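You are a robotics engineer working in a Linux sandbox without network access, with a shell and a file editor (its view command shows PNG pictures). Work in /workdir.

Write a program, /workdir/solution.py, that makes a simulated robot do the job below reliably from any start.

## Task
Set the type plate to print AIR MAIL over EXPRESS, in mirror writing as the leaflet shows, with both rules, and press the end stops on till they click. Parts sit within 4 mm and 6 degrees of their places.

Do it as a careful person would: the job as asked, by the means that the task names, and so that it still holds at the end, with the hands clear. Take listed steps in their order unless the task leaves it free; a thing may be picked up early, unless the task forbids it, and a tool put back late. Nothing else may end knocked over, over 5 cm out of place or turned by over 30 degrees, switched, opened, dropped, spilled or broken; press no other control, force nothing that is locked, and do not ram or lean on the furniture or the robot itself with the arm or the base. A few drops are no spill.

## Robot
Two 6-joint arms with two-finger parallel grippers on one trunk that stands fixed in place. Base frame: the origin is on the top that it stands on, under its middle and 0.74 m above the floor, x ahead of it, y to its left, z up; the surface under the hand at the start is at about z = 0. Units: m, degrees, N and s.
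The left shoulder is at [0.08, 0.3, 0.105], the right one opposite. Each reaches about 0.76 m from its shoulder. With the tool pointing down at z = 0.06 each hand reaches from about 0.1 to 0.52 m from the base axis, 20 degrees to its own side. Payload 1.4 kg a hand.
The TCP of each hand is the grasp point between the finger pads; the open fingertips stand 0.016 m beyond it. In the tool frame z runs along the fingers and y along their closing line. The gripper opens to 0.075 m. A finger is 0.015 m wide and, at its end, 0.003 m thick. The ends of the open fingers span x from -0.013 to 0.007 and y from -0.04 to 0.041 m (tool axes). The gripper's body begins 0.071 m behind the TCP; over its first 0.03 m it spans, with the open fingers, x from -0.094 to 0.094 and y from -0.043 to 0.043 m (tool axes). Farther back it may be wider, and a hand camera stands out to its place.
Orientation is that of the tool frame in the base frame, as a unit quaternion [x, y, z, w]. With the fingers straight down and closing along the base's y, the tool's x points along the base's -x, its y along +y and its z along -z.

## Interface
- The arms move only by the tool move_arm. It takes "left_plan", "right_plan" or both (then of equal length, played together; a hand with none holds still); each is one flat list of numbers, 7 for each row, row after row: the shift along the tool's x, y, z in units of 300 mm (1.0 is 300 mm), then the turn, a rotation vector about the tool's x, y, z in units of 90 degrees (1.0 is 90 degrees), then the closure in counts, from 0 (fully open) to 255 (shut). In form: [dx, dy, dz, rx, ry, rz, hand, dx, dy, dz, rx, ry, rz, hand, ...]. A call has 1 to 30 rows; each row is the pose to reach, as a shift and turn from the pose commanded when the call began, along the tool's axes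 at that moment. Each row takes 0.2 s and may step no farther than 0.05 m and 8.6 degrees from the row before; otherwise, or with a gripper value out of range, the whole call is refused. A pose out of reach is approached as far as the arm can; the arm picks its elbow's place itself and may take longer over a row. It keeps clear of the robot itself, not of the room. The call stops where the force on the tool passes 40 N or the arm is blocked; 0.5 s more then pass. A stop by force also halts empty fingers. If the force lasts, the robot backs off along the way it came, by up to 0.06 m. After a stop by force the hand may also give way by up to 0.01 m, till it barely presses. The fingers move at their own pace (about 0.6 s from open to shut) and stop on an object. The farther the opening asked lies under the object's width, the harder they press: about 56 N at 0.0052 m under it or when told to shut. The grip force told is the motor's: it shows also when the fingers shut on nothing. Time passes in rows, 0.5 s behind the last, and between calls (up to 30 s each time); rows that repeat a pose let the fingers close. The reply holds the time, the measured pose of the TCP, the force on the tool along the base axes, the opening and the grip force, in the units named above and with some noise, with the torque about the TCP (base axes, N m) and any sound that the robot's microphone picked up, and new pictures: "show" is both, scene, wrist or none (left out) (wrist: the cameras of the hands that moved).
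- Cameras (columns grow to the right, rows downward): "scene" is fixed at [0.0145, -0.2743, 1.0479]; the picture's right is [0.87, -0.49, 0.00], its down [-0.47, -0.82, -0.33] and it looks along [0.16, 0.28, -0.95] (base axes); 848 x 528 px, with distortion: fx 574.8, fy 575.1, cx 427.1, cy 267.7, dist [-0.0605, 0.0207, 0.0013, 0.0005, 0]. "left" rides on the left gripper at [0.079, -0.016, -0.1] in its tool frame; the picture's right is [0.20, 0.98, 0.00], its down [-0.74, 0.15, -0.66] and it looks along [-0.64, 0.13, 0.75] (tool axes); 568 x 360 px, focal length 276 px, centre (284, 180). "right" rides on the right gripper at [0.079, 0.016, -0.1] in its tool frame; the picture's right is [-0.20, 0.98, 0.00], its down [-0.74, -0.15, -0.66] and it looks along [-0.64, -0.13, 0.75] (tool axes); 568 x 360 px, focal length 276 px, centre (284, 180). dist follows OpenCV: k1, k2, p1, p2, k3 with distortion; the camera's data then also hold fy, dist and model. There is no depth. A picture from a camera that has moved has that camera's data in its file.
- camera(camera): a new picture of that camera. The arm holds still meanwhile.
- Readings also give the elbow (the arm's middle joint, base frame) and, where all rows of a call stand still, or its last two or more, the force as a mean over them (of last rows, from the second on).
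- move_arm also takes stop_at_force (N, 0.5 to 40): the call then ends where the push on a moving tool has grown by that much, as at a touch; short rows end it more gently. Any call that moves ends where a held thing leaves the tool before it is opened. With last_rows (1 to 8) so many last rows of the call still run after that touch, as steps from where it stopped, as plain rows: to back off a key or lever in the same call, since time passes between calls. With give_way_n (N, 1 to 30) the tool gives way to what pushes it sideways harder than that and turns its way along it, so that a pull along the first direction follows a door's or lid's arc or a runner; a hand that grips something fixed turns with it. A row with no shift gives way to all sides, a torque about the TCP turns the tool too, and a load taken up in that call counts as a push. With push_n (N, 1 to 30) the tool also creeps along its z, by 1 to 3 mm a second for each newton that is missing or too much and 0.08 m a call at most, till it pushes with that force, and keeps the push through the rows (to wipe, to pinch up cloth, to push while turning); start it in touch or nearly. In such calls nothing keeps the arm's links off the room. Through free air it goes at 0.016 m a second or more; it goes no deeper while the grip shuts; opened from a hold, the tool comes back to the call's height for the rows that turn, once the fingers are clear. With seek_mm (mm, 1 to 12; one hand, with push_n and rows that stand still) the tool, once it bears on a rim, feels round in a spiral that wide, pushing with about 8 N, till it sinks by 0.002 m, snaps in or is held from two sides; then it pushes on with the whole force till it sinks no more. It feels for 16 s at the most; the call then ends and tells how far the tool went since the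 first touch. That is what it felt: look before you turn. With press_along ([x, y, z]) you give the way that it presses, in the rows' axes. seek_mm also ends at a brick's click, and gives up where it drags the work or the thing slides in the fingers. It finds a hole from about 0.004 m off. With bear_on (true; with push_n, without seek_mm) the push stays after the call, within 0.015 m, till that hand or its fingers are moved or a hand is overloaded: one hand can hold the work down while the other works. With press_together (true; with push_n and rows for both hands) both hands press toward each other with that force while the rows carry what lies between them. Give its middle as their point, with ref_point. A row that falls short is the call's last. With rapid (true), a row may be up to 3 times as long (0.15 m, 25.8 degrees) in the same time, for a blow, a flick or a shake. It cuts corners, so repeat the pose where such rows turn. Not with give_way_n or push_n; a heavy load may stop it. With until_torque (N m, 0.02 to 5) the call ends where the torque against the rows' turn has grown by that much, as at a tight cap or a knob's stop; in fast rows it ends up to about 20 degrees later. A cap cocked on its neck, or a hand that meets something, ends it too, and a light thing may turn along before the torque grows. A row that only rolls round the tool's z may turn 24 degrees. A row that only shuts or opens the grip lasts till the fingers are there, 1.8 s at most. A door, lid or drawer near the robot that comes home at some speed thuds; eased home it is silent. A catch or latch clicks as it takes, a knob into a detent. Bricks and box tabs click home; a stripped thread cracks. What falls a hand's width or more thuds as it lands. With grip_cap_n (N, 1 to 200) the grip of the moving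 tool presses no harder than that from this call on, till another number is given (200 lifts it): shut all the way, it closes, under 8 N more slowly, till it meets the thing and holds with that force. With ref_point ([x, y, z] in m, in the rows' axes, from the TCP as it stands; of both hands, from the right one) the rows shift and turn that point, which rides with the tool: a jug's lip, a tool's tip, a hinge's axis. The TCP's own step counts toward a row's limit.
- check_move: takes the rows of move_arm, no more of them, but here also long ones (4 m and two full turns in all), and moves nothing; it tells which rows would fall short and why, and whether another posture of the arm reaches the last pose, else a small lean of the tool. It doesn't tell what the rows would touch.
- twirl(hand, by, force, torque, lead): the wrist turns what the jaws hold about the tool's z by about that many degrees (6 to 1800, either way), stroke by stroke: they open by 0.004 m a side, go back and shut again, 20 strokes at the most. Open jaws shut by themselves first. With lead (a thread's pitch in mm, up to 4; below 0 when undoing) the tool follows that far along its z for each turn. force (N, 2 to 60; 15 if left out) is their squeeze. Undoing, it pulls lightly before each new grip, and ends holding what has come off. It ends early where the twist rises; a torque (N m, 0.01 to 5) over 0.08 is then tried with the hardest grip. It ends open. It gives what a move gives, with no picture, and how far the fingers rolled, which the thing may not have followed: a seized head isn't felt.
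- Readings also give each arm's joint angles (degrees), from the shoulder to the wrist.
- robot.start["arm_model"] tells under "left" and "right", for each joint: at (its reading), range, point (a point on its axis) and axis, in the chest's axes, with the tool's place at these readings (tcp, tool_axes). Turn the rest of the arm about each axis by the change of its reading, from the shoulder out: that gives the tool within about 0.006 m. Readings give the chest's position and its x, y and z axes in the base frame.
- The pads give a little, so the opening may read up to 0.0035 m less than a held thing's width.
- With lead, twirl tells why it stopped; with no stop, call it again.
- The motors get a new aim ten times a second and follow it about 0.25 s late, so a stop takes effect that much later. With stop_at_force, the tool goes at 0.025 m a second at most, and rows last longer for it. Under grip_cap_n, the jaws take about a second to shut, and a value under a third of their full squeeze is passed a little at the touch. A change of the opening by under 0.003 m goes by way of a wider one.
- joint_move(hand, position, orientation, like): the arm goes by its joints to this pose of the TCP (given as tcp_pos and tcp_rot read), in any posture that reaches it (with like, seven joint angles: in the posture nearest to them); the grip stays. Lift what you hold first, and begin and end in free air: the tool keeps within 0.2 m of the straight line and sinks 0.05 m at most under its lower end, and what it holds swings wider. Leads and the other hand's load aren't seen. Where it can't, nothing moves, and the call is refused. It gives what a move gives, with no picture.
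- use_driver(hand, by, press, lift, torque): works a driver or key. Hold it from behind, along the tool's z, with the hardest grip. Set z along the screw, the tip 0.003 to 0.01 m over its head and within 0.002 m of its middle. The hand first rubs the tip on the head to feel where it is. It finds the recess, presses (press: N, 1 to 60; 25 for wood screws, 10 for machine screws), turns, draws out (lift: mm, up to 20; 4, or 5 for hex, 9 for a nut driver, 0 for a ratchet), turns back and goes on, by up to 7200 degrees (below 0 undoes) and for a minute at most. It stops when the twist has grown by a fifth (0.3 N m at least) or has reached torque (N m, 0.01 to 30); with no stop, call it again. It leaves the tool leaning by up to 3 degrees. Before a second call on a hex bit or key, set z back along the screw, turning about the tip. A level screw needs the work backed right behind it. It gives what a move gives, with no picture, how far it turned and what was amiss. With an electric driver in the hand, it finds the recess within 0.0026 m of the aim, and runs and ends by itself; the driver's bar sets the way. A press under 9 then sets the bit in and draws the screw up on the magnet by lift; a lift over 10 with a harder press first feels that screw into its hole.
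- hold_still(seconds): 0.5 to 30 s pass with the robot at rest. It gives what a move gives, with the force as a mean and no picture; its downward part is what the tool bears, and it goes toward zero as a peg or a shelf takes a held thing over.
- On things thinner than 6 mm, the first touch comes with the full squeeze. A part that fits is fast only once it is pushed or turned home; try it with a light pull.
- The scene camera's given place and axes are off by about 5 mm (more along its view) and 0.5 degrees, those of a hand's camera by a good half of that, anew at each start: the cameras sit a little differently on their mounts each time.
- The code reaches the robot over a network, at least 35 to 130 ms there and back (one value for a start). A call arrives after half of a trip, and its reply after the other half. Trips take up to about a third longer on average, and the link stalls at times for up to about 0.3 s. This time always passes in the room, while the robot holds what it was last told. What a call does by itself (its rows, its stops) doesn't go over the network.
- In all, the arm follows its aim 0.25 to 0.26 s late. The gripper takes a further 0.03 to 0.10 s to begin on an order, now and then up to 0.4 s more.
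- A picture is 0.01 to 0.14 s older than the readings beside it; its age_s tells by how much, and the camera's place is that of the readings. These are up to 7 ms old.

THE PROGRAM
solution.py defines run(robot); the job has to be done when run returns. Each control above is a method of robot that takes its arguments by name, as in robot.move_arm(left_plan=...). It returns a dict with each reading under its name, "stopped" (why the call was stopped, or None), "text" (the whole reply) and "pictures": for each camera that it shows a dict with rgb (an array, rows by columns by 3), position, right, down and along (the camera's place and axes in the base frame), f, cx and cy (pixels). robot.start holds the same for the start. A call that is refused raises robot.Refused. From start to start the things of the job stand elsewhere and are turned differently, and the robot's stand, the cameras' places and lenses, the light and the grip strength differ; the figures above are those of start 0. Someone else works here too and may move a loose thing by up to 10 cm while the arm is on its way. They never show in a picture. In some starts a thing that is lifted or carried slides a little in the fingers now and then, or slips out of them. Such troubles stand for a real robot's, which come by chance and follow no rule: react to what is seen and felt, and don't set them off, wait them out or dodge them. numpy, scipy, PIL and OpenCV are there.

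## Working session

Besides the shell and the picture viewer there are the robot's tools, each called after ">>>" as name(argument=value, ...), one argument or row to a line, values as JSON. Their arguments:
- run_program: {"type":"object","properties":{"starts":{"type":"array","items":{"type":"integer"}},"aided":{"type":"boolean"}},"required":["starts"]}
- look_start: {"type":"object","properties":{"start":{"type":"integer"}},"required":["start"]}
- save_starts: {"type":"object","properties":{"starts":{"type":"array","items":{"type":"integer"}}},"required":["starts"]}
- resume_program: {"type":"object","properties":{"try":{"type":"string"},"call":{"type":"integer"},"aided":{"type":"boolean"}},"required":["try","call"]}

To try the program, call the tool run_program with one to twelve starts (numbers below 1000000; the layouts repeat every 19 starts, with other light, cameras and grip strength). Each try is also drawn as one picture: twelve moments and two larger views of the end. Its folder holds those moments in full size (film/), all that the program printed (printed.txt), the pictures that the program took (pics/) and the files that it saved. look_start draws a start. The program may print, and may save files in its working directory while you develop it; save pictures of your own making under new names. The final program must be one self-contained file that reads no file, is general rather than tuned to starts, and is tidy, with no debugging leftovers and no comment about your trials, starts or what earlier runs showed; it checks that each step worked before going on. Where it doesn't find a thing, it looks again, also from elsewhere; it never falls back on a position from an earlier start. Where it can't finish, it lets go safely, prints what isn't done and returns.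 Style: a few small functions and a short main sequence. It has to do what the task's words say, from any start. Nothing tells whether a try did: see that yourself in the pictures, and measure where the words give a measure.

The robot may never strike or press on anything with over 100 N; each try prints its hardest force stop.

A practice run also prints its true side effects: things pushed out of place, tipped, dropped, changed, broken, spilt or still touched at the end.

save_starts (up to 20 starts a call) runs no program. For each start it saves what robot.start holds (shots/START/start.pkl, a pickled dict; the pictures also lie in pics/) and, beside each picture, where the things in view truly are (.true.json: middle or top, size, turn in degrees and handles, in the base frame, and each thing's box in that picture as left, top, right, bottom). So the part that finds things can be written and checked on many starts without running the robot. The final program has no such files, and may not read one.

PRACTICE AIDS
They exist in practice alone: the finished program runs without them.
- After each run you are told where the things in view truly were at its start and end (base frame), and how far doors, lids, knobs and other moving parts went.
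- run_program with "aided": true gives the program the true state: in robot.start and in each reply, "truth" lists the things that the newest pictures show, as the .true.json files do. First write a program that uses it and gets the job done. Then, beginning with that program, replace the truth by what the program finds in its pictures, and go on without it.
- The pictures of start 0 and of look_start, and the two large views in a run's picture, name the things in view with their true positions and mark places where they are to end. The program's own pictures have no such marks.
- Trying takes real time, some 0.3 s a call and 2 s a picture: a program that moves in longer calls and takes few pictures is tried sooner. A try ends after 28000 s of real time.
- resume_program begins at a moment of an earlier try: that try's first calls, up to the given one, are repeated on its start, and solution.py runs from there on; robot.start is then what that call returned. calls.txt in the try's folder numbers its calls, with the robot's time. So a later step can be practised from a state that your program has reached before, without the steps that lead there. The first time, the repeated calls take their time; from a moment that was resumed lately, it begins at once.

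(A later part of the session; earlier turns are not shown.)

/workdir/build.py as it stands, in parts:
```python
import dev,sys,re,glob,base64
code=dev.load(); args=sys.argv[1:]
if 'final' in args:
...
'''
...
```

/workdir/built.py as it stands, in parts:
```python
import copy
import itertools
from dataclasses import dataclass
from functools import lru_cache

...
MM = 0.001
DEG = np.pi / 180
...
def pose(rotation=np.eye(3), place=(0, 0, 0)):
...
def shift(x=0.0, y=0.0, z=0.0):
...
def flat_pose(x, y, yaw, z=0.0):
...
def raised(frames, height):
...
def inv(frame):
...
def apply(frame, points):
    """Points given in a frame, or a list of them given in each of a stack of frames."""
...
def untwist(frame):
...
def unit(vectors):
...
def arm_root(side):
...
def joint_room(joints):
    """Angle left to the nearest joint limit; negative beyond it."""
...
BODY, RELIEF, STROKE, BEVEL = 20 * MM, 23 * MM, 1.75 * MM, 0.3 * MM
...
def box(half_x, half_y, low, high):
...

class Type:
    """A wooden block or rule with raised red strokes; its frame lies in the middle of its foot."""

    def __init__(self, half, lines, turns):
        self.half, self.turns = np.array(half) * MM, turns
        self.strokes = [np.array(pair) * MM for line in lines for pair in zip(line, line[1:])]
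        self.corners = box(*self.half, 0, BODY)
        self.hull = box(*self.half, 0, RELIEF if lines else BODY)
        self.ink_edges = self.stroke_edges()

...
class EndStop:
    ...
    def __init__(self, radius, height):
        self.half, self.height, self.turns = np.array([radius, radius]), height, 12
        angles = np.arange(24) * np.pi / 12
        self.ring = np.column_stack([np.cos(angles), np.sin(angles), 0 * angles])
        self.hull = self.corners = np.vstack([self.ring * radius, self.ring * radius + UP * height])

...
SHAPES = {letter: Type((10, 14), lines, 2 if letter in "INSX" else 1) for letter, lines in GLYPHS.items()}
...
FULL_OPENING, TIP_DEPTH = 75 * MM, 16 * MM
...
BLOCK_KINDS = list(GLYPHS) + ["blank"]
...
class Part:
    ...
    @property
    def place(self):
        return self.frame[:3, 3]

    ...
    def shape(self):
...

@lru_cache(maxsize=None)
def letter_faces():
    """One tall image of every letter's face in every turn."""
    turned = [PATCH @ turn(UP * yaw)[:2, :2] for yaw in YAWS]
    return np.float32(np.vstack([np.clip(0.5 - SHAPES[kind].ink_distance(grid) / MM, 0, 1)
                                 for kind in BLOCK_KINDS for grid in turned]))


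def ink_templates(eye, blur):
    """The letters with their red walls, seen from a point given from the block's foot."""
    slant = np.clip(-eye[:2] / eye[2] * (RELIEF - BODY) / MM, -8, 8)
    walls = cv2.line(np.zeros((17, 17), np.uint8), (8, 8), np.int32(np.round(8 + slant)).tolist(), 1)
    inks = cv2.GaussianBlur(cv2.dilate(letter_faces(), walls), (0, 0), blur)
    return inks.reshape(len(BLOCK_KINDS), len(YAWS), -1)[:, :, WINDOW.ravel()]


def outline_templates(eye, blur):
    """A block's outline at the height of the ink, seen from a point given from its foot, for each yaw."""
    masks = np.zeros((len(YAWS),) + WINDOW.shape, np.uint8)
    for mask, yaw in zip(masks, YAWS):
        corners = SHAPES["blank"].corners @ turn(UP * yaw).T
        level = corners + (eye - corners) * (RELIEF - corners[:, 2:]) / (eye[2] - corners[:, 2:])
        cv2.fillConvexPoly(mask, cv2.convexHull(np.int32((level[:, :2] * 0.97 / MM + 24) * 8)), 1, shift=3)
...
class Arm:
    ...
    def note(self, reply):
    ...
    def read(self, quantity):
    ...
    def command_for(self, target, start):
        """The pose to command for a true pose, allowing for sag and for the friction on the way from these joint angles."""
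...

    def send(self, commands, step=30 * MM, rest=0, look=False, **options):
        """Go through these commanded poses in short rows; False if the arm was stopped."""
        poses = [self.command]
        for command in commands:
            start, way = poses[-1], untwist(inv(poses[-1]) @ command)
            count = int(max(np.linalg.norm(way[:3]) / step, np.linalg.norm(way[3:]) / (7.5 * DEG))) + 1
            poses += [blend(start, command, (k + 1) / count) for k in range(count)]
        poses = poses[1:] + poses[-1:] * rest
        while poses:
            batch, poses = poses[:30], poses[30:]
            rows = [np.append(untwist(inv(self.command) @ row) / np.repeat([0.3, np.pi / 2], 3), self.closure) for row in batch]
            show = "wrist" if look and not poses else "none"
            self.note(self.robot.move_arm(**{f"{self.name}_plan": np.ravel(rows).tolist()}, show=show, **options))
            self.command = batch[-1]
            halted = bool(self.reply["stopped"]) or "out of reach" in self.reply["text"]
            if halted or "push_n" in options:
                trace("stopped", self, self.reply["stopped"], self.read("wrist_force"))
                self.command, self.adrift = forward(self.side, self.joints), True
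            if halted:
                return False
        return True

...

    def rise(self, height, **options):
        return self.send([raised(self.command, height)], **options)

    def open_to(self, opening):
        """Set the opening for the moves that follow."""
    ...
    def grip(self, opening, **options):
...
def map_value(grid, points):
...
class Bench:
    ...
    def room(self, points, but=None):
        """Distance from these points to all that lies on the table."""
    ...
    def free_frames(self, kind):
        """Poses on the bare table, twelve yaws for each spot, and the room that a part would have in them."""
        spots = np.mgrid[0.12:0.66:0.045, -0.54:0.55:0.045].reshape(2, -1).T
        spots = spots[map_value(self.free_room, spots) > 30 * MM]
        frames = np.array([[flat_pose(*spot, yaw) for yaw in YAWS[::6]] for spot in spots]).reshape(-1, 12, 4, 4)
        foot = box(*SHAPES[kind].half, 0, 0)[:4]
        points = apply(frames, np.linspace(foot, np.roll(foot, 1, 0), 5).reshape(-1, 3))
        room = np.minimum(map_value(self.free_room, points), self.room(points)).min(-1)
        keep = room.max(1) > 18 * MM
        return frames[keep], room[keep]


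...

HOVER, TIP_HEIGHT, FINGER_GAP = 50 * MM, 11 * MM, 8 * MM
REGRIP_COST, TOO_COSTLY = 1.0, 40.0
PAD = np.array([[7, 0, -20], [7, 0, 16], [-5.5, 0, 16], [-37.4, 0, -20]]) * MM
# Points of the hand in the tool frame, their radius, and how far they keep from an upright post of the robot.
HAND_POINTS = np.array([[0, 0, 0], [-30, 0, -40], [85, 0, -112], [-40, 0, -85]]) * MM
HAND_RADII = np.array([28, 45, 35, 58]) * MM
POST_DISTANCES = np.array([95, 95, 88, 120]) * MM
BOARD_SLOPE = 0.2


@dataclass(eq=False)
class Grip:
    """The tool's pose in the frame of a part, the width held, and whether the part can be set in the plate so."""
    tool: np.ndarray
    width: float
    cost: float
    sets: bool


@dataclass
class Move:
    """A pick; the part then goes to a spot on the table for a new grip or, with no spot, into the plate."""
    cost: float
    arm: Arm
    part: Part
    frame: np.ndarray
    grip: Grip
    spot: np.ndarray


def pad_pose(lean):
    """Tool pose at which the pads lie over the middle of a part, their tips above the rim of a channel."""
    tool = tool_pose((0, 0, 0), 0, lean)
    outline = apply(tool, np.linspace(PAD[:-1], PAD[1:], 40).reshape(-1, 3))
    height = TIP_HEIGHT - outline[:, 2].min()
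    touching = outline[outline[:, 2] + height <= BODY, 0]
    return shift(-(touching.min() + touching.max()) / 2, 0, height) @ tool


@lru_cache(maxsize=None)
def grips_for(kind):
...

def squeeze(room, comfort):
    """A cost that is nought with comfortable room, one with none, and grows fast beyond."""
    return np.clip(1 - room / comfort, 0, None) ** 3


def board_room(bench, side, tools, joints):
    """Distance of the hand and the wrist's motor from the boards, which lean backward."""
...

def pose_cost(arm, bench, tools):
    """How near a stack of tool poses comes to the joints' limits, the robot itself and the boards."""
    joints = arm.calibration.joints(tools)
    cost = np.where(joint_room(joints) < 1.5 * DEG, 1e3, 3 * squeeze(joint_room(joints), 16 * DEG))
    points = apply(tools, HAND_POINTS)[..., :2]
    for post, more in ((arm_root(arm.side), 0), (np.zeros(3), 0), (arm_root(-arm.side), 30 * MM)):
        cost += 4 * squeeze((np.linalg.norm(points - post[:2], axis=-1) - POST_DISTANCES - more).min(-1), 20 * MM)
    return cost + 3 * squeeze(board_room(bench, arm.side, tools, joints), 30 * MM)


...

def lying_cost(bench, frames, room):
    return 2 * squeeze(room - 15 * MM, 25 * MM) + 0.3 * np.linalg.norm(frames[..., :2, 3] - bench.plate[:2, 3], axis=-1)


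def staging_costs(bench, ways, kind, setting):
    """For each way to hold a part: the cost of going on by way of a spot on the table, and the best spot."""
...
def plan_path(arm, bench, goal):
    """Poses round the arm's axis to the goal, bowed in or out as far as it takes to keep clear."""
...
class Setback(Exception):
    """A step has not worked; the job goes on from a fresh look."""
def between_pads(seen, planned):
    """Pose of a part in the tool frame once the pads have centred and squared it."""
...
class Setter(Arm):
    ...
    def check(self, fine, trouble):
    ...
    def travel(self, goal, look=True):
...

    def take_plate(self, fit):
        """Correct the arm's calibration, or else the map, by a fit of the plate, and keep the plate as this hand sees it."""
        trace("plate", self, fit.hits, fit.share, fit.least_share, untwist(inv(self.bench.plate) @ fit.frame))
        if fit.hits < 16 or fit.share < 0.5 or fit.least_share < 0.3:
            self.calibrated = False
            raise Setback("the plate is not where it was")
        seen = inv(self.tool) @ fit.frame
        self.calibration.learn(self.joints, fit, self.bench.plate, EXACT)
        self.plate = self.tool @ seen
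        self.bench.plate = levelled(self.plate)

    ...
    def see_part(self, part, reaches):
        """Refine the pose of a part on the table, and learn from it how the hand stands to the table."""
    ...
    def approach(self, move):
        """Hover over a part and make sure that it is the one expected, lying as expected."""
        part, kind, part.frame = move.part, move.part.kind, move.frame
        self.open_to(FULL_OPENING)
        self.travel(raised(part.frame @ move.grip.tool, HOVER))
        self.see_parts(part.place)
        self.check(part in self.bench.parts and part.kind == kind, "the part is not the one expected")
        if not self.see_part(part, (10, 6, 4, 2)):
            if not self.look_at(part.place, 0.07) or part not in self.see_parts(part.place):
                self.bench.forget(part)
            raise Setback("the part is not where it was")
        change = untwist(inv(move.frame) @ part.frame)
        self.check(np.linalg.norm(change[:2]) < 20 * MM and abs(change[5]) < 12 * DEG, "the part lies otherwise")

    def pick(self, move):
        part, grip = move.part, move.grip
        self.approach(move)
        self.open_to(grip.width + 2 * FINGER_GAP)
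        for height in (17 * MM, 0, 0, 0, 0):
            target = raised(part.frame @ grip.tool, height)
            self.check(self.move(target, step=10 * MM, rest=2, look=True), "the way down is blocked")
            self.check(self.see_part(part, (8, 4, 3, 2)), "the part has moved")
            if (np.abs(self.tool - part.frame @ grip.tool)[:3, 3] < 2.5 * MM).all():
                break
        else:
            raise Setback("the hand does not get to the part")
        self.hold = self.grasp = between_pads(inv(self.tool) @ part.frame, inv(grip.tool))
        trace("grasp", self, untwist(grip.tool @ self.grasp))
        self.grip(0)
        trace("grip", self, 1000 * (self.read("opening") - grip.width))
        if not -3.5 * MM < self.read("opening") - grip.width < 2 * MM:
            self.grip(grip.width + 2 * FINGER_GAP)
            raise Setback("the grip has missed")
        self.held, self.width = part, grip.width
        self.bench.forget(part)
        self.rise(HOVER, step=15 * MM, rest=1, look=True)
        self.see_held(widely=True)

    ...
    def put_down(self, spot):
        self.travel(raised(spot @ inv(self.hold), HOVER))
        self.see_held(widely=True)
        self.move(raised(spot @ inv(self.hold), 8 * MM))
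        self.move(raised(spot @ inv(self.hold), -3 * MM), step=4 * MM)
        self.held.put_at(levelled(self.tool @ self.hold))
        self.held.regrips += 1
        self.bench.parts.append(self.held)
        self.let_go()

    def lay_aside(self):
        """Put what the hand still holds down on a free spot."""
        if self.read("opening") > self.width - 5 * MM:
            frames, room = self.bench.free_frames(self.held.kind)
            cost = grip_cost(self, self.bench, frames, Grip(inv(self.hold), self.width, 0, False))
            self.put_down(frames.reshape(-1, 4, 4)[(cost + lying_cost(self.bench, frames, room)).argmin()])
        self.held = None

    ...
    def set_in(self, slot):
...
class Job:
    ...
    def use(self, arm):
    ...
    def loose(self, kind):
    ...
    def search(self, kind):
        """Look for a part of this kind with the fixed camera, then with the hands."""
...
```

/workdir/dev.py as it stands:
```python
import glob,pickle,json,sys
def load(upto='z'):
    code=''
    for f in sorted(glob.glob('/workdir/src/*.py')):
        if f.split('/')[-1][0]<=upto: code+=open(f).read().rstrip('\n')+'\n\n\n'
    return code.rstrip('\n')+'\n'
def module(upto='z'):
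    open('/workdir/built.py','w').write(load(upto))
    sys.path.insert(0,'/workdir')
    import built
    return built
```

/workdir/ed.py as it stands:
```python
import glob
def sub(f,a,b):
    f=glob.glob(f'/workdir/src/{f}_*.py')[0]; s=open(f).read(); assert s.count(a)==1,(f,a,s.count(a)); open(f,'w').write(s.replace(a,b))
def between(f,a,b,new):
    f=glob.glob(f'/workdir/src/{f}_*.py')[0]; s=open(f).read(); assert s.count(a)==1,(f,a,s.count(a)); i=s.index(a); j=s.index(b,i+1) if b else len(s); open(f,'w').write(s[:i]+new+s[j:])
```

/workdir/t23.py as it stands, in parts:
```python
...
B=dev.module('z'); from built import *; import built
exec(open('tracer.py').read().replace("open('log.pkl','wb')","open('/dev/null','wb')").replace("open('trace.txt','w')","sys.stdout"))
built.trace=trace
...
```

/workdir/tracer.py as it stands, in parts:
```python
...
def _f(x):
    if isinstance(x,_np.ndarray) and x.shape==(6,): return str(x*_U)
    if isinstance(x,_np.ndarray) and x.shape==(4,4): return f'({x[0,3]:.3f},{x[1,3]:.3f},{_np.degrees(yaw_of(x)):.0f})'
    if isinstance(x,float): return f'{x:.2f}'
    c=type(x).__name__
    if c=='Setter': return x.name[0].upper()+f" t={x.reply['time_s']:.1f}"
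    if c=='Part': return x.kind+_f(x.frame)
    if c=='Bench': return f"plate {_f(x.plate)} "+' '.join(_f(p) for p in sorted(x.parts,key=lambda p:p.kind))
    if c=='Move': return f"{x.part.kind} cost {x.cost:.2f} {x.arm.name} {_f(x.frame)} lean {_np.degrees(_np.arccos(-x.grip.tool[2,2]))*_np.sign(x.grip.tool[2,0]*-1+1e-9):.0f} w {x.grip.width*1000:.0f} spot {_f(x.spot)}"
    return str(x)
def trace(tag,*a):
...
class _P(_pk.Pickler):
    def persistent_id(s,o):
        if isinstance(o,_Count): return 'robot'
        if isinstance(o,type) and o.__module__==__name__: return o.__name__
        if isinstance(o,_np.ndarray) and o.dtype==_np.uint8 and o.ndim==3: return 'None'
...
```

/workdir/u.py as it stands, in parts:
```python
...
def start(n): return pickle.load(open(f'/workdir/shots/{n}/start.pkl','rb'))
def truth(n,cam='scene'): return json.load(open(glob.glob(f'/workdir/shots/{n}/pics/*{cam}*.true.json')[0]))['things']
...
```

```bash
cd /workdir && cp -r src src_bak1 && cat > /tmp/p1.py <<'E'
from ed import *
between('i','HOVER, TIP_HEIGHT, FINGER_GAP','def pad_pose','''HOVER, TIP_HEIGHT, FINGER_GAP = 50 * MM, 11 * MM, 8 * MM
REGRIP_COST, TOO_COSTLY = 1.0, 20.0
LEANS = (-30, -15, 0, 15, 25, 35, 45, 50, 54)
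SKEWS = np.radians([0, -15, 15, -28, 28, -40, 40])
PAD = np.array([[7, 0, -20], [7, 0, 16], [-5.5, 0, 16], [-37.4, 0, -20]]) * MM
# Balls round the hand, in the tool frame; points of the right hand, and how far they keep from a post of the robot.
HAND_POINTS = np.array([[0, 0, 0], [-30, 0, -40], [85, 0, -112], [-40, 0, -85]]) * MM
HAND_RADII = np.array([28, 45, 35, 58]) * MM
POST_POINTS = np.array([[0, 0, 0], [-30, 0, -40], [105, 23, -107], [-28, 0, -80]]) * MM
POST_DISTANCES = np.array([75, 80, 66, 130]) * MM
BOARD_SLOPE = 0.2


@dataclass(eq=False)
class Grip:
    """The tool's pose in the frame of a part, the width held, and whether the part can be set in the plate so."""
    tool: np.ndarray
    width: float
    cost: float = 0.0
    sets: bool = False
    middle: np.ndarray = None

    def swing(self, skew):
        """How a part moves that lies askew between the pads when they shut."""
        return shift(*self.middle) @ flat_pose(0, 0, skew) @ shift(*-self.middle)

    def opening(self, skew):
        return self.width + 2 * FINGER_GAP + 30 * MM * np.tan(np.abs(skew))


@dataclass
class Move:
    """A pick; the part then goes to a spot on the table for a new grip, or else into the plate."""
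    cost: float
    arm: Arm
    part: Part
    frame: np.ndarray
    grip: Grip
    skew: float
    goal: np.ndarray
    sets: bool

    def tool(self, frame):
        """Where the hand takes the part from this pose."""
        return frame @ self.grip.swing(self.skew) @ self.grip.tool


''')
between('i','@lru_cache(maxsize=None)\ndef grips_for','def squeeze','''@lru_cache(maxsize=None)
def grips_for(kind):
    """A rule is set held off its middle, so that the camera sees one end; a block, a little away from its neighbour."""
    grips, block = [], kind in BLOCK_KINDS
    offsets = (-30, -68, 68) if kind == "rule" else (0,)
    for quarter, lean, offset in itertools.product(range(0, 4, 1 if block else 2), LEANS, offsets):
        side = flat_pose(0, 0, quarter * np.pi / 2)
        middle = apply(side, [(offset - 6 * (block and lean > 45)) * MM, 0, 0]) - [3 * MM * (block and quarter % 2 == 0), 0, 0]
        cost = 0.3 * ((lean - 12) / 30) ** 2 + 0.8 * (lean > 45) + 0.6 * (offset != offsets[0])
        sets = quarter % 2 == 0 and offset == offsets[0] and lean in ((15, 25, 35) if block else (0, 15, 25))
        grips.append(Grip(shift(*middle) @ side @ pad_pose(lean * DEG), 2 * SHAPES[kind].half[1 - quarter % 2], cost, sets, middle))
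    return grips


def drawn_back(tools, height):
    """Raised by that much and, where the fingers lean far forward, also backed off, so as to stay within reach."""
    tools = raised(tools, height)
    tools[..., :2, 3] -= 0.5 * height * tools[..., :2, 2] * (tools[..., 2:3, 0] < -np.sin(40 * DEG))
    return tools


''')
between('i','def pose_cost','def lying_cost','''def post_distances(side, points):
    """Distances from the arm's own axis, from the trunk and, less some room, from the other arm's axis."""
    posts = (arm_root(side), 0), (np.zeros(3), 0), (arm_root(-side), 30 * MM)
    return np.min([np.linalg.norm((points - post)[..., :2], axis=-1) - more for post, more in posts], 0)


def pose_cost(arm, bench, tools):
    """How near a stack of tool poses comes to the joints' limits, the robot itself and the boards."""
    joints = arm.calibration.joints(tools)
    cost = np.where(joint_room(joints) < 1.5 * DEG, 1e3, 3 * squeeze(joint_room(joints), 16 * DEG))
    posts = post_distances(arm.side, apply(tools, POST_POINTS * [1, -arm.side, 1])) - POST_DISTANCES
    cost += 3 * squeeze(posts.min(-1), 25 * MM) + 3 * squeeze(board_room(bench, arm.side, tools, joints), 30 * MM)
    if arm.held:
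        load = apply(tools @ arm.hold, arm.held.shape.outline)
        cost += 3 * squeeze(np.minimum(map_value(bench.tall_room, load), post_distances(arm.side, load) - 0.05).min(-1), 30 * MM)
    return cost


def grip_cost(arm, bench, frames, grip, but=None, skews=0.0, in_plate=False):
    """Cost of holding a part so, in each of a stack of poses, and of lifting it from there."""
    tools = frames @ grip.tool
    cost = grip.cost + np.maximum(pose_cost(arm, bench, tools), pose_cost(arm, bench, drawn_back(tools, HOVER)))
    for tool, penalty in [failure for other, *failure in bench.failures if other is arm]:
        alike = (tools[..., :3, :3] * tool[:3, :3]).sum((-1, -2)) > 1 + 2 * np.cos(8 * DEG)
        cost += penalty * (alike & (np.linalg.norm(tools[..., :3, 3] - tool[:3, 3], axis=-1) < 18 * MM))
    camera = apply(tools, np.array([[75, 0, -100]]) * MM)
    cost += 3 * squeeze(np.minimum(bench.room(camera, but), camera[..., 2])[..., 0] - 22 * MM, 12 * MM)
    if in_plate:
        return cost
    across = np.multiply.outer(grip.opening(skews) / 2 + 3 * MM, [[0, 1, 0], [0, -1, 0]] * 2)
    fingers = across + np.repeat([[0, 0, 12 * MM], [-15 * MM, 0, 0]], 2, 0)
    return cost + 3 * squeeze(bench.room(apply(tools, fingers), but).min(-1) - 7 * MM, 8 * MM)


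def picking_costs(arm, bench, part, grip):
    """Cost of a grip for each frame in which the part looks the same, and for each skew."""
    skews = SKEWS[:{"rule": None, "stop": 1}.get(part.kind, 3)]
    frames, halfway = (part.alike()[:, None] @ [grip.swing(share * skew) for skew in skews] for share in (1, 0.5))
    swept = bench.room(apply(np.array([frames, halfway]), part.shape.outline), part).min((0, -1))
    return grip_cost(arm, bench, frames, grip, part, skews) + (skews != 0) * (0.5 + 3 * np.abs(skews) + 5 * squeeze(swept, 20 * MM))


def plan_move(bench, arms, parts, slot):
    """The first move on the cheapest way of one of these like parts to its slot, with up to two regrips."""
    kind, goal = parts[0].kind, bench.plate @ slot
    ways = [(arm, grip) for arm in arms for grip in grips_for(kind)]
    setting = np.array([grip_cost(arm, bench, goal[None], grip, in_plate=True)[0] if grip.sets else np.inf for arm, grip in ways])
    picking = [np.array([picking_costs(arm, bench, part, grip) for arm, grip in ways]) for part in parts]
    staging, spots = np.full(len(ways), np.inf), [None] * len(ways)
    if min((costs[..., 0].min(1) + setting).min() for costs in picking) > setting.min() + REGRIP_COST:
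        staging, spots = staging_costs(bench, ways, kind, setting)
    moves = []
    for part, costs in zip(parts, picking):
        regrip = staging + REGRIP_COST * (1 + part.regrips)
        total = costs + regrip[:, None, None]
        total[..., 0] = costs[..., 0] + np.minimum(setting, regrip)[:, None]
        way, alike, skew = np.unravel_index(total.argmin(), total.shape)
        sets = skew == 0 and setting[way] <= regrip[way]
        moves.append(Move(total.min(), ways[way][0], part, part.alike()[alike], ways[way][1], SKEWS[skew], goal if sets else spots[way], sets))
    return min(moves, key=lambda move: move.cost)


''')
sub('d','''class Type:''','''def foot_outline(half):
    foot = box(*half, 0, 0)[:4]
    return np.linspace(foot, np.roll(foot, 1, 0), 5).reshape(-1, 3)


class Type:''')
sub('d','''        self.corners = box(*self.half, 0, BODY)
''','''        self.corners, self.outline = box(*self.half, 0, BODY), foot_outline(self.half)
''')
sub('d','''        self.hull = self.corners = np''','''        self.outline = self.ring * radius
        self.hull = self.corners = np''')
sub('h','''        foot = box(*SHAPES[kind].half, 0, 0)[:4]
        points = apply(frames, np.linspace(foot, np.roll(foot, 1, 0), 5).reshape(-1, 3))
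''','''        points = apply(frames, SHAPES[kind].outline)
''')
sub('g','''    def send(self, commands''','''    def plan(self, commands):
        """The robot's rows for these commanded poses."""
        rows = [np.append(untwist(inv(self.command) @ row) / np.repeat([0.3, np.pi / 2], 3), self.closure) for row in commands]
        return {f"{self.name}_plan": np.ravel(rows).tolist()}

    def send(self, commands''')
between('g','            rows = [np.append(untwist(inv(self.command) @ row) / np.repeat([0.3, np.pi / 2], 3), self.closure) for row in batch]','            self.command = batch','''            self.note(self.robot.move_arm(**self.plan(batch), show="wrist" if look and not poses else "none", **options))
''')
sub('g','''    def rise(self''','''    def falls_short(self, *targets):
        """For each of these true poses in turn, whether the robot says that it would not get there."""
        text = self.robot.check_move(**self.plan([self.command_for(target, self.joints) for target in targets]))["text"]
        rows = re.findall(r"\\d+", "".join(re.findall(r"fall short: rows?([\\d, ]+)", text)))
        return [str(row + 1) in rows for row in range(len(targets))]

    def rise(self''')
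sub('a','import itertools\n','import itertools\nimport re\n')
sub('j','''    def take_plate(self''','''    def reaches(self, tool):
        """Whether the hand gets down to this pose without meeting the robot, with a little to spare."""
        nearer = shift(*unit((arm_root(self.side) - tool[:3, 3]) * [1, 1, 0]) * 4 * MM) @ tool
        return not any(self.falls_short(*plan_path(self, self.bench, drawn_back(tool, HOVER))[-28:], tool, nearer)[-3:])

    def take_plate(self''')
sub('j','''        self.open_to(FULL_OPENING)
        self.travel(raised(part.frame @ move.grip.tool, HOVER))
''','''        self.travel(drawn_back(move.tool(part.frame), HOVER))
''')
between('j','        self.approach(move)\n','        trace("grasp"','''        self.open_to(grip.opening(move.skew))
        self.approach(move)
        for height in (17 * MM, 0, 0, 0, 0):
            target = drawn_back(move.tool(part.frame), height)
            self.check(self.move(target, step=10 * MM, rest=2, look=True), "the way down is blocked")
            self.check(self.see_part(part, (8, 4, 3, 2)), "the part has moved")
            if (np.abs(self.tool - move.tool(part.frame))[:3, 3] < 2.5 * MM).all():
                break
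        else:
            raise Setback("the hand does not get to the part")
        self.hold = self.grasp = between_pads(inv(self.tool) @ part.frame @ grip.swing(move.skew), inv(grip.tool))
''')
sub('j','''            self.grip(grip.width + 2 * FINGER_GAP)
''','''            self.grip(grip.opening(move.skew))
''')
sub('j','''        self.rise(HOVER, step=15 * MM, rest=1, look=True)
''','''        self.send([drawn_back(self.command, HOVER)], step=15 * MM, rest=1, look=True)
''')
sub('j','''        self.travel(raised(spot @ inv(self.hold), HOVER))
''','''        self.travel(drawn_back(spot @ inv(self.hold), HOVER))
''')
sub('j','Grip(inv(self.hold), self.width, 0, False)','Grip(inv(self.hold), self.width)')
between('k','    def place(self','    def persist','''    def choose(self, kind, slot):
        """The cheapest move that the robot finds clear of itself."""
        for _ in range(15):
            move = plan_move(self.bench, self.arms, self.loose(kind), slot)
            trace("move", move)
            if move.cost > TOO_COSTLY:
                break
            arm = self.use(move.arm)
            arm.open_to(move.grip.opening(move.skew))
            barred = [tool for tool in (move.tool(move.frame), move.goal @ move.grip.tool) if not arm.reaches(tool)]
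            if not barred:
                return move
            self.bench.failures += [(arm, tool, 10) for tool in barred]
        raise Setback(f"the {kind} is out of reach")

    def place(self, kind, slot):
        """Bring a part of this kind into its slot, or a regrip nearer to it; whether it is in."""
        if not self.loose(kind):
            self.search(kind)
        if not self.loose(kind):
            raise Setback(f"no {kind} is found")
        move, failures = self.choose(kind, slot), self.bench.failures
        failures.append((move.arm, move.tool(move.frame), 2))
        move.arm.pick(move)
        failures[-1] = (move.arm, move.goal @ move.grip.tool, 2)
        if move.sets:
            move.arm.set_in(slot)
        else:
            move.arm.put_down(move.goal)
        failures.pop()
        return move.sets

''')
s=open('tracer.py').read()
s=s.replace('''w {x.grip.width*1000:.0f} spot {_f(x.spot)}"''','''w {x.grip.width*1000:.0f} mid {_np.abs(x.grip.middle).max()*1000:.0f} skew {x.skew*57.3:.0f} spot {None if x.sets else _f(x.goal)}"''')
open('tracer.py','w').write(s)
E
python3 /tmp/p1.py && python3 t23.py 6 11 14 16 18 10 15 17 2>&1 | grep -v "^[0-9]* survey" | awk '/survey/ || $3>1.9'
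```

```text
survey 0.8961868286132812 [75, -75]
rule cost 4.01 right (0.709,-0.269,-56) lean 45 w 10 mid 30 skew 28 spot (0.390,-0.495,30) 1.5s
survey 0.8751323223114014 [75, -75]
rule cost 3.83 right (0.700,-0.317,-59) lean 45 w 10 mid 30 skew 28 spot (0.300,-0.405,-60) 1.4s
survey 0.8448517322540283 [75, -75]
rule cost 5.64 right (0.732,-0.304,61) lean 45 w 10 mid 68 skew -40 spot (0.390,-0.405,0) 1.2s
survey 0.7622299194335938 [75, -75]
blank cost 1000.11 left (0.800,-0.118,20) lean 25 w 28 mid 3 skew 0 spot None 0.8s
P cost 2.13 left (0.644,0.217,-160) lean 45 w 28 mid 3 skew 0 spot (0.435,-0.135,120) 0.8s
S cost 3.01 right (0.585,-0.221,40) lean 25 w 28 mid 3 skew 0 spot (0.435,-0.135,-30) 0.9s
S cost 37.47 left (0.695,0.006,-5) lean 54 w 28 mid 9 skew -15 spot (0.480,-0.135,0) 0.8s
rule cost 1010.92 left (0.785,0.201,41) lean 54 w 10 mid 68 skew -40 spot (0.480,-0.135,0) 1.0s
stop cost 2.94 right (0.088,0.014,-30) lean -30 w 21 mid 0 skew 0 spot (0.480,-0.135,-90) 0.5s
stop cost 1003.62 left (0.700,0.104,-30) lean 50 w 21 mid 0 skew 0 spot (0.480,-0.135,0) 0.4s
survey 0.5726640224456787 [75, -75]
E cost 2.77 left (0.097,0.000,25) lean -30 w 28 mid 3 skew 0 spot (0.345,-0.045,60) 0.9s
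S cost 4.91 right (0.736,-0.260,35) lean 50 w 28 mid 9 skew -15 spot (0.300,-0.090,0) 0.9s
survey 0.6739389896392822 [75, -75]
P cost 2.19 right (0.156,-0.222,115) lean -15 w 28 mid 3 skew 0 spot (0.165,-0.045,-30) 0.6s
S cost 3.39 right (0.160,-0.298,120) lean -30 w 28 mid 3 skew 0 spot (0.165,-0.045,150) 0.7s
survey 0.6526968479156494 [75, -75]
survey 0.561478853225708 [75, -75]
rule cost 2.25 right (0.551,-0.225,116) lean -30 w 10 mid 30 skew 0 spot (0.165,0.090,180) 1.0s
```

```bash
cd /workdir && cat > t56.py <<'E'
from show import *
class R: pass
r=R(); r.start=start(16); j=Job(r); tp=truth(16)[0]; j.bench.plate=flat_pose(*tp['centre'][:2],tp['yaw']*DEG)
for p in j.bench.parts:
    if p.place[0]<.66: continue
    print(p.kind,p.place)
    for a in j.arms:
        for g in grips_for(p.kind):
            c=picking_costs(a,j.bench,p,g)
            if c.min()<900: print('  ',a.name,round(np.arccos(-g.tool[2,2])/DEG),g.middle*1000,c.min().round(1))
    a=j.arms[0]
    for g in grips_for(p.kind)[7:9]:
        T=p.alike()@g.tool; q=a.calibration.joints(T); i=joint_room(q).argmax(); print(np.degrees(q[i]),np.degrees(a.calibration.joints(drawn_back(T,HOVER))[i]),T[i,:3,3])
E
python3 t56.py
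```

```text
rule [0.78 0.2  0.  ]
   left 54 [-68.   0.   0.] 6.2
   left 54 [68. -0.  0.] 6.2
[ -9.38  76.29 -76.66  89.39   0.01 -50.3 ] [ -9.38  72.45 -76.65  93.24   0.01 -50.3 ] [0.73 0.15 0.03]
[ -1.94  77.81 -76.66  87.87   0.01 -42.85] [ -1.94  74.38 -76.65  91.31   0.01 -42.85] [0.83 0.24 0.03]
blank [ 0.8  -0.12  0.  ]
[-35.85  79.69 -76.66  52.23  39.36 -43.46] [-37.03  75.65 -76.66  57.09  40.01 -44.74] [ 0.79 -0.12  0.03]
[-36.43  80.39 -76.66  48.04  42.4  -41.53] [-37.69  76.28 -76.66  53.1   43.16 -42.91] [ 0.79 -0.12  0.03]
S [0.69 0.01 0.  ]
   left 54 [-9.  0.  0.] 32.6
   left 54 [ 3. -0.  0.] 32.8
[-28.59  77.25 -76.67  40.9   17.87 -15.68] [-29.35  71.52 -76.66  46.81  18.43 -16.22] [0.68 0.01 0.03]
[-28.96  78.24 -76.67  35.92  19.2  -14.64] [-29.79  64.63 -60.92  33.98  19.85 -15.19] [0.68 0.01 0.03]
T [0.66 0.05 0.  ]
   left 45 [-3.  0.  0.] 0.9
   left 50 [-9.  0.  0.] 9.1
   left 54 [-9.  0.  0.] 31.3
   right 54 [-9.  0.  0.] 32.9
[-26.9   58.05 -39.79  23.6   20.3  -18.06] [-27.83  51.22 -38.49  29.38  20.98 -18.75] [0.65 0.05 0.03]
[-27.36  54.78 -30.93  14.02  21.85 -16.92] [-28.37  47.4  -28.93  19.69  22.63 -17.61] [0.65 0.05 0.03]
stop [0.7 0.1 0. ]
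   left 50 [0. 0. 0.] 1.3
   left 54 [0. 0. 0.] 3.0
   left 50 [0. 0. 0.] 1.3
   left 54 [0. 0. 0.] 3.0
[-14.64  64.42 -51.39  27.12 -11.71  10.01] [-14.11  56.46 -47.5   31.3  -12.11  10.37] [0.69 0.11 0.03]
[-14.38  59.59 -39.35  15.94 -12.58   9.33] [-13.8   51.39 -35.41  20.31 -13.04   9.69] [0.69 0.11 0.03]
```

View /workdir/shots/16/pics/000_scene.png

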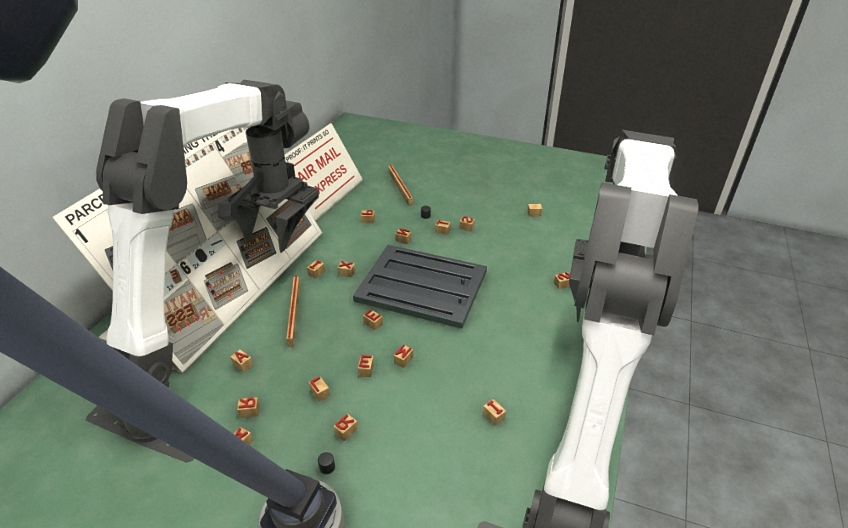

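```bash
cd /workdir && python3 build.py
```

```text
1747 lines
```

>>> run_program(
  starts=[6,11,14,18],
)

```text
start 6: the program ran to its end; ended at 150 s after 105 calls; force stops 9, the hardest at 40 N; side effects: ty proof was pushed out of place; picture: runs/034_start6/film.png
truly, at the start (base frame, m): type plate middle [0.396, -0.24, 0.011], turned -45.0 degrees; letter a type block middle [0.478, -0.063, 0.012], turned 138.0 degrees; letter i type block middle [0.591, -0.373, 0.012], turned 164.0 degrees; letter r type block middle [0.19, -0.143, 0.012], turned -120.0 degrees; blank type block middle [0.587, -0.564, 0.01], turned -107.0 degrees; letter m type block middle [0.522, -0.198, 0.012], turned 116.0 degrees; letter a type block middle [0.339, -0.077, 0.012], turned -58.0 degrees; letter i type block middle [0.398, -0.069, 0.012], turned 157.0 degrees; letter l type block middle [0.141, -0.125, 0.012], turned -64.0 degrees; letter e type block middle [0.597, -0.206, 0.012], turned -38.0 degrees; letter x type block middle [0.281, 0.068, 0.012], turned -65.0 degrees; letter p type block middle [0.278, -0.46, 0.012], turned 23.0 degrees; letter r type block middle [0.339, -0.388, 0.012], turned 27.0 degrees; letter e type block middle [0.206, -0.252, 0.012], turned -8.0 degrees; letter s type block middle [0.484, -0.398, 0.012], turned 72.0 degrees; letter s type block middle [0.534, -0.491, 0.012], turned -105.0 degrees
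truly, at the end (base frame, m): type plate middle [0.396, -0.241, 0.011], turned -45.0 degrees; letter r type block middle [0.19, -0.143, 0.012], turned -120.0 degrees; letter a type block middle [0.339, -0.077, 0.012], turned -58.0 degrees; letter i type block middle [0.402, -0.107, 0.012], turned 107.0 degrees; letter l type block middle [0.141, -0.125, 0.012], turned -64.0 degrees; letter x type block middle [0.281, 0.068, 0.012], turned -65.0 degrees; letter p type block middle [0.278, -0.46, 0.012], turned 23.0 degrees; letter r type block middle [0.339, -0.388, 0.012], turned 27.0 degrees; letter e type block middle [0.206, -0.252, 0.012], turned -8.0 degrees; type rule middle [0.111, 0.056, 0.012], turned -16.0 degrees; end stop middle [0.27, -0.01, 0.011], turned -64.0 degrees; end stop middle [0.528, -0.602, 0.011], turned -28.0 degrees
Setback: the plate is not where it was.
Setback: the way is blocked.
Setback: the way is blocked.
Setback: the way is blocked.
Setback: the way is blocked.
Setback: the way is blocked.
Setback: the way is blocked.
Setback: the way is blocked.
Setback: the way is blocked.
Setback: the way is blocked.
Not set: A, I, R, blank, M, A, I, L, E, X, P, R, E, S, S, rule, rule, stop, stop

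start 11: the program ran to its end; ended at 371 s after 141 calls; force stops 0; side effects: ty proof was pushed out of place; picture: runs/034_start11/film.png
truly, at the start (base frame, m): type plate middle [0.431, -0.205, 0.011], turned -45.0 degrees; letter a type block middle [0.547, -0.308, 0.012], turned 6.0 degrees; letter i type block middle [0.31, -0.285, 0.012], turned 112.0 degrees; letter r type block middle [0.504, 0.02, 0.012], turned 153.0 degrees; blank type block middle [0.646, -0.107, 0.01], turned -73.0 degrees; letter m type block middle [0.16, -0.184, 0.012], turned -41.0 degrees; letter a type block middle [0.193, 0.023, 0.012], turned 92.0 degrees; letter i type block middle [0.362, -0.315, 0.012], turned -161.0 degrees; letter l type block middle [0.423, -0.035, 0.012], turned -65.0 degrees; letter e type block middle [0.614, -0.322, 0.012], turned 99.0 degrees; letter x type block middle [0.142, 0.08, 0.012], turned -98.0 degrees; letter p type block middle [0.622, -0.204, 0.012], turned -143.0 degrees; letter r type block middle [0.236, -0.005, 0.012], turned 119.0 degrees; letter e type block middle [0.263, -0.08, 0.012], turned -31.0 degrees; letter s type block middle [0.643, -0.389, 0.012], turned 99.0 degrees; letter s type block middle [0.488, -0.089, 0.012], turned 20.0 degrees
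truly, at the end (base frame, m): type plate middle [0.429, -0.208, 0.011], turned -45.0 degrees; letter i type block middle [0.31, -0.285, 0.012], turned 112.0 degrees; letter r type block middle [0.54, -0.166, 0.012], turned 48.0 degrees; letter m type block middle [0.16, -0.184, 0.012], turned -41.0 degrees; letter a type block middle [0.193, 0.023, 0.012], turned 92.0 degrees; letter i type block middle [0.362, -0.315, 0.012], turned -161.0 degrees; letter l type block middle [0.423, -0.035, 0.012], turned -65.0 degrees; letter x type block middle [0.142, 0.08, 0.012], turned -98.0 degrees; letter r type block middle [0.236, -0.005, 0.012], turned 119.0 degrees; letter e type block middle [0.263, -0.08, 0.012], turned -31.0 degrees; letter s type block middle [0.511, -0.155, 0.012], turned -45.0 degrees; type rule middle [0.344, 0.038, 0.012], turned 155.0 degrees; end stop middle [0.144, -0.026, 0.011], turned 119.0 degrees; end stop middle [0.447, -0.441, 0.011], turned -136.0 degrees
Setback: the plate is not where it was.
Setback: the plate is not where it was.
Setback: the plate is not where it was.
Setback: the plate is not where it was.
Setback: the plate is not where it was.
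Setback: the plate is not where it was.
Setback: the plate is not where it was.
Setback: the plate is not where it was.
Setback: the plate is not where it was.
Setback: the plate is not where it was.
Not set: A, I, R, blank, M, A, I, L, E, X, P, R, E, S, S, rule, rule, stop, stop

start 14: the program ran to its end; ended at 359 s after 141 calls; force stops 0; side effects: ty proof was pushed out of place; picture: runs/034_start14/film.png
truly, at the start (base frame, m): type plate middle [0.431, -0.205, 0.011], turned -45.0 degrees; letter a type block middle [0.181, 0.06, 0.012], turned -79.0 degrees; letter i type block middle [0.491, -0.092, 0.012], turned -167.0 degrees; letter r type block middle [0.326, -0.33, 0.012], turned 43.0 degrees; blank type block middle [0.666, -0.178, 0.01], turned -58.0 degrees; letter a type block middle [0.16, -0.089, 0.012], turned 42.0 degrees; letter i type block middle [0.553, -0.126, 0.012], turned 120.0 degrees; letter l type block middle [0.353, -0.062, 0.012], turned -41.0 degrees; letter e type block middle [0.542, -0.308, 0.012], turned 41.0 degrees; letter x type block middle [0.296, 0.075, 0.012], turned -111.0 degrees; letter p type block middle [0.6, -0.171, 0.012], turned -139.0 degrees; letter r type block middle [0.196, -0.019, 0.012], turned 23.0 degrees; letter e type block middle [0.336, 0.028, 0.012], turned 10.0 degrees; letter s type block middle [0.652, -0.473, 0.012], turned 57.0 degrees; letter s type block middle [0.532, -0.029, 0.012], turned 115.0 degrees; type rule middle [0.413, 0.057, 0.012], turned -24.0 degrees
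truly, at the end (base frame, m): type plate middle [0.431, -0.205, 0.011], turned -45.0 degrees; letter a type block middle [0.181, 0.06, 0.012], turned -79.0 degrees; letter r type block middle [0.326, -0.33, 0.012], turned 43.0 degrees; letter m type block middle [0.254, -0.266, 0.012], turned 127.0 degrees; letter a type block middle [0.16, -0.089, 0.012], turned 42.0 degrees; letter l type block middle [0.353, -0.062, 0.012], turned -41.0 degrees; letter x type block middle [0.296, 0.075, 0.012], turned -111.0 degrees; letter r type block middle [0.196, -0.019, 0.012], turned 23.0 degrees; letter e type block middle [0.328, 0.018, 0.012], turned 31.0 degrees; type rule middle [0.377, -0.016, 0.012], turned -51.0 degrees; end stop middle [0.188, -0.233, 0.011], turned -175.0 degrees; end stop middle [0.498, -0.444, 0.011], turned 180.0 degrees
Setback: the plate is not where it was.
Setback: the plate is not where it was.
Setback: the plate is not where it was.
Setback: the plate is not where it was.
Setback: the plate is not where it was.
Setback: the plate is not where it was.
Setback: the plate is not where it was.
Setback: the plate is not where it was.
Setback: the plate is not where it was.
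Setback: the plate is not where it was.
Not set: A, I, R, blank, M, A, I, L, E, X, P, R, E, S, S, rule, rule, stop, stop

start 18: the program ran to its end; ended at 355 s after 141 calls; force stops 0; side effects: ty spare0 was pushed out of place; ty spare1 was pushed out of place; ty proof was pushed out of place; picture: runs/034_start18/film.png
truly, at the start (base frame, m): type plate middle [0.431, -0.205, 0.011], turned -45.0 degrees; letter a type block middle [0.2, -0.062, 0.012], turned 98.0 degrees; letter i type block middle [0.305, -0.29, 0.012], turned -84.0 degrees; blank type block middle [0.559, -0.411, 0.01], turned 173.0 degrees; letter m type block middle [0.549, -0.115, 0.012], turned 145.0 degrees; letter a type block middle [0.334, 0.025, 0.012], turned -60.0 degrees; letter i type block middle [0.455, 0.051, 0.012], turned -33.0 degrees; letter l type block middle [0.424, -0.004, 0.012], turned -112.0 degrees; letter e type block middle [0.259, -0.324, 0.012], turned -31.0 degrees; letter x type block middle [0.593, -0.192, 0.012], turned -18.0 degrees; letter p type block middle [0.647, -0.3, 0.012], turned 112.0 degrees; letter r type block middle [0.326, 0.146, 0.012], turned -1.0 degrees; letter e type block middle [0.09, -0.003, 0.012], turned 27.0 degrees; letter s type block middle [0.73, -0.257, 0.012], turned -148.0 degrees; letter s type block middle [0.552, -0.319, 0.012], turned 47.0 degrees; type rule middle [0.153, -0.264, 0.012], turned 123.0 degrees
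truly, at the end (base frame, m): type plate middle [0.423, -0.212, 0.011], turned -45.0 degrees; letter a type block middle [0.2, -0.062, 0.012], turned 98.0 degrees; letter i type block middle [0.305, -0.29, 0.012], turned -84.0 degrees; letter r type block middle [0.259, -0.244, 0.012], turned -164.0 degrees; blank type block middle [0.487, -0.481, 0.01], turned 157.0 degrees; letter m type block middle [0.423, -0.397, 0.012], turned 39.0 degrees; letter a type block middle [0.31, 0.047, 0.012], turned -47.0 degrees; letter i type block middle [0.346, 0.009, 0.012], turned -137.0 degrees; letter l type block middle [0.325, 0.028, 0.012], turned -137.0 degrees; letter e type block middle [0.259, -0.324, 0.012], turned -31.0 degrees; letter x type block middle [0.44, -0.424, 0.012], turned -49.0 degrees; letter p type block middle [0.474, -0.454, 0.012], turned 40.0 degrees; letter r type block middle [0.326, 0.146, 0.012], turned -1.0 degrees; letter e type block middle [0.09, -0.003, 0.012], turned 27.0 degrees; letter s type block middle [0.513, -0.52, 0.012], turned -159.0 degrees; letter s type block middle [0.429, -0.448, 0.012], turned 41.0 degrees
Setback: the plate is not where it was.
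Setback: the plate is not where it was.
Setback: the plate is not where it was.
Setback: the plate is not where it was.
Setback: the plate is not where it was.
Setback: the plate is not where it was.
Setback: the plate is not where it was.
Setback: the plate is not where it was.
Setback: the plate is not where it was.
Setback: the plate is not where it was.
Not set: A, I, R, blank, M, A, I, L, E, X, P, R, E, S, S, rule, rule, stop, stop
```

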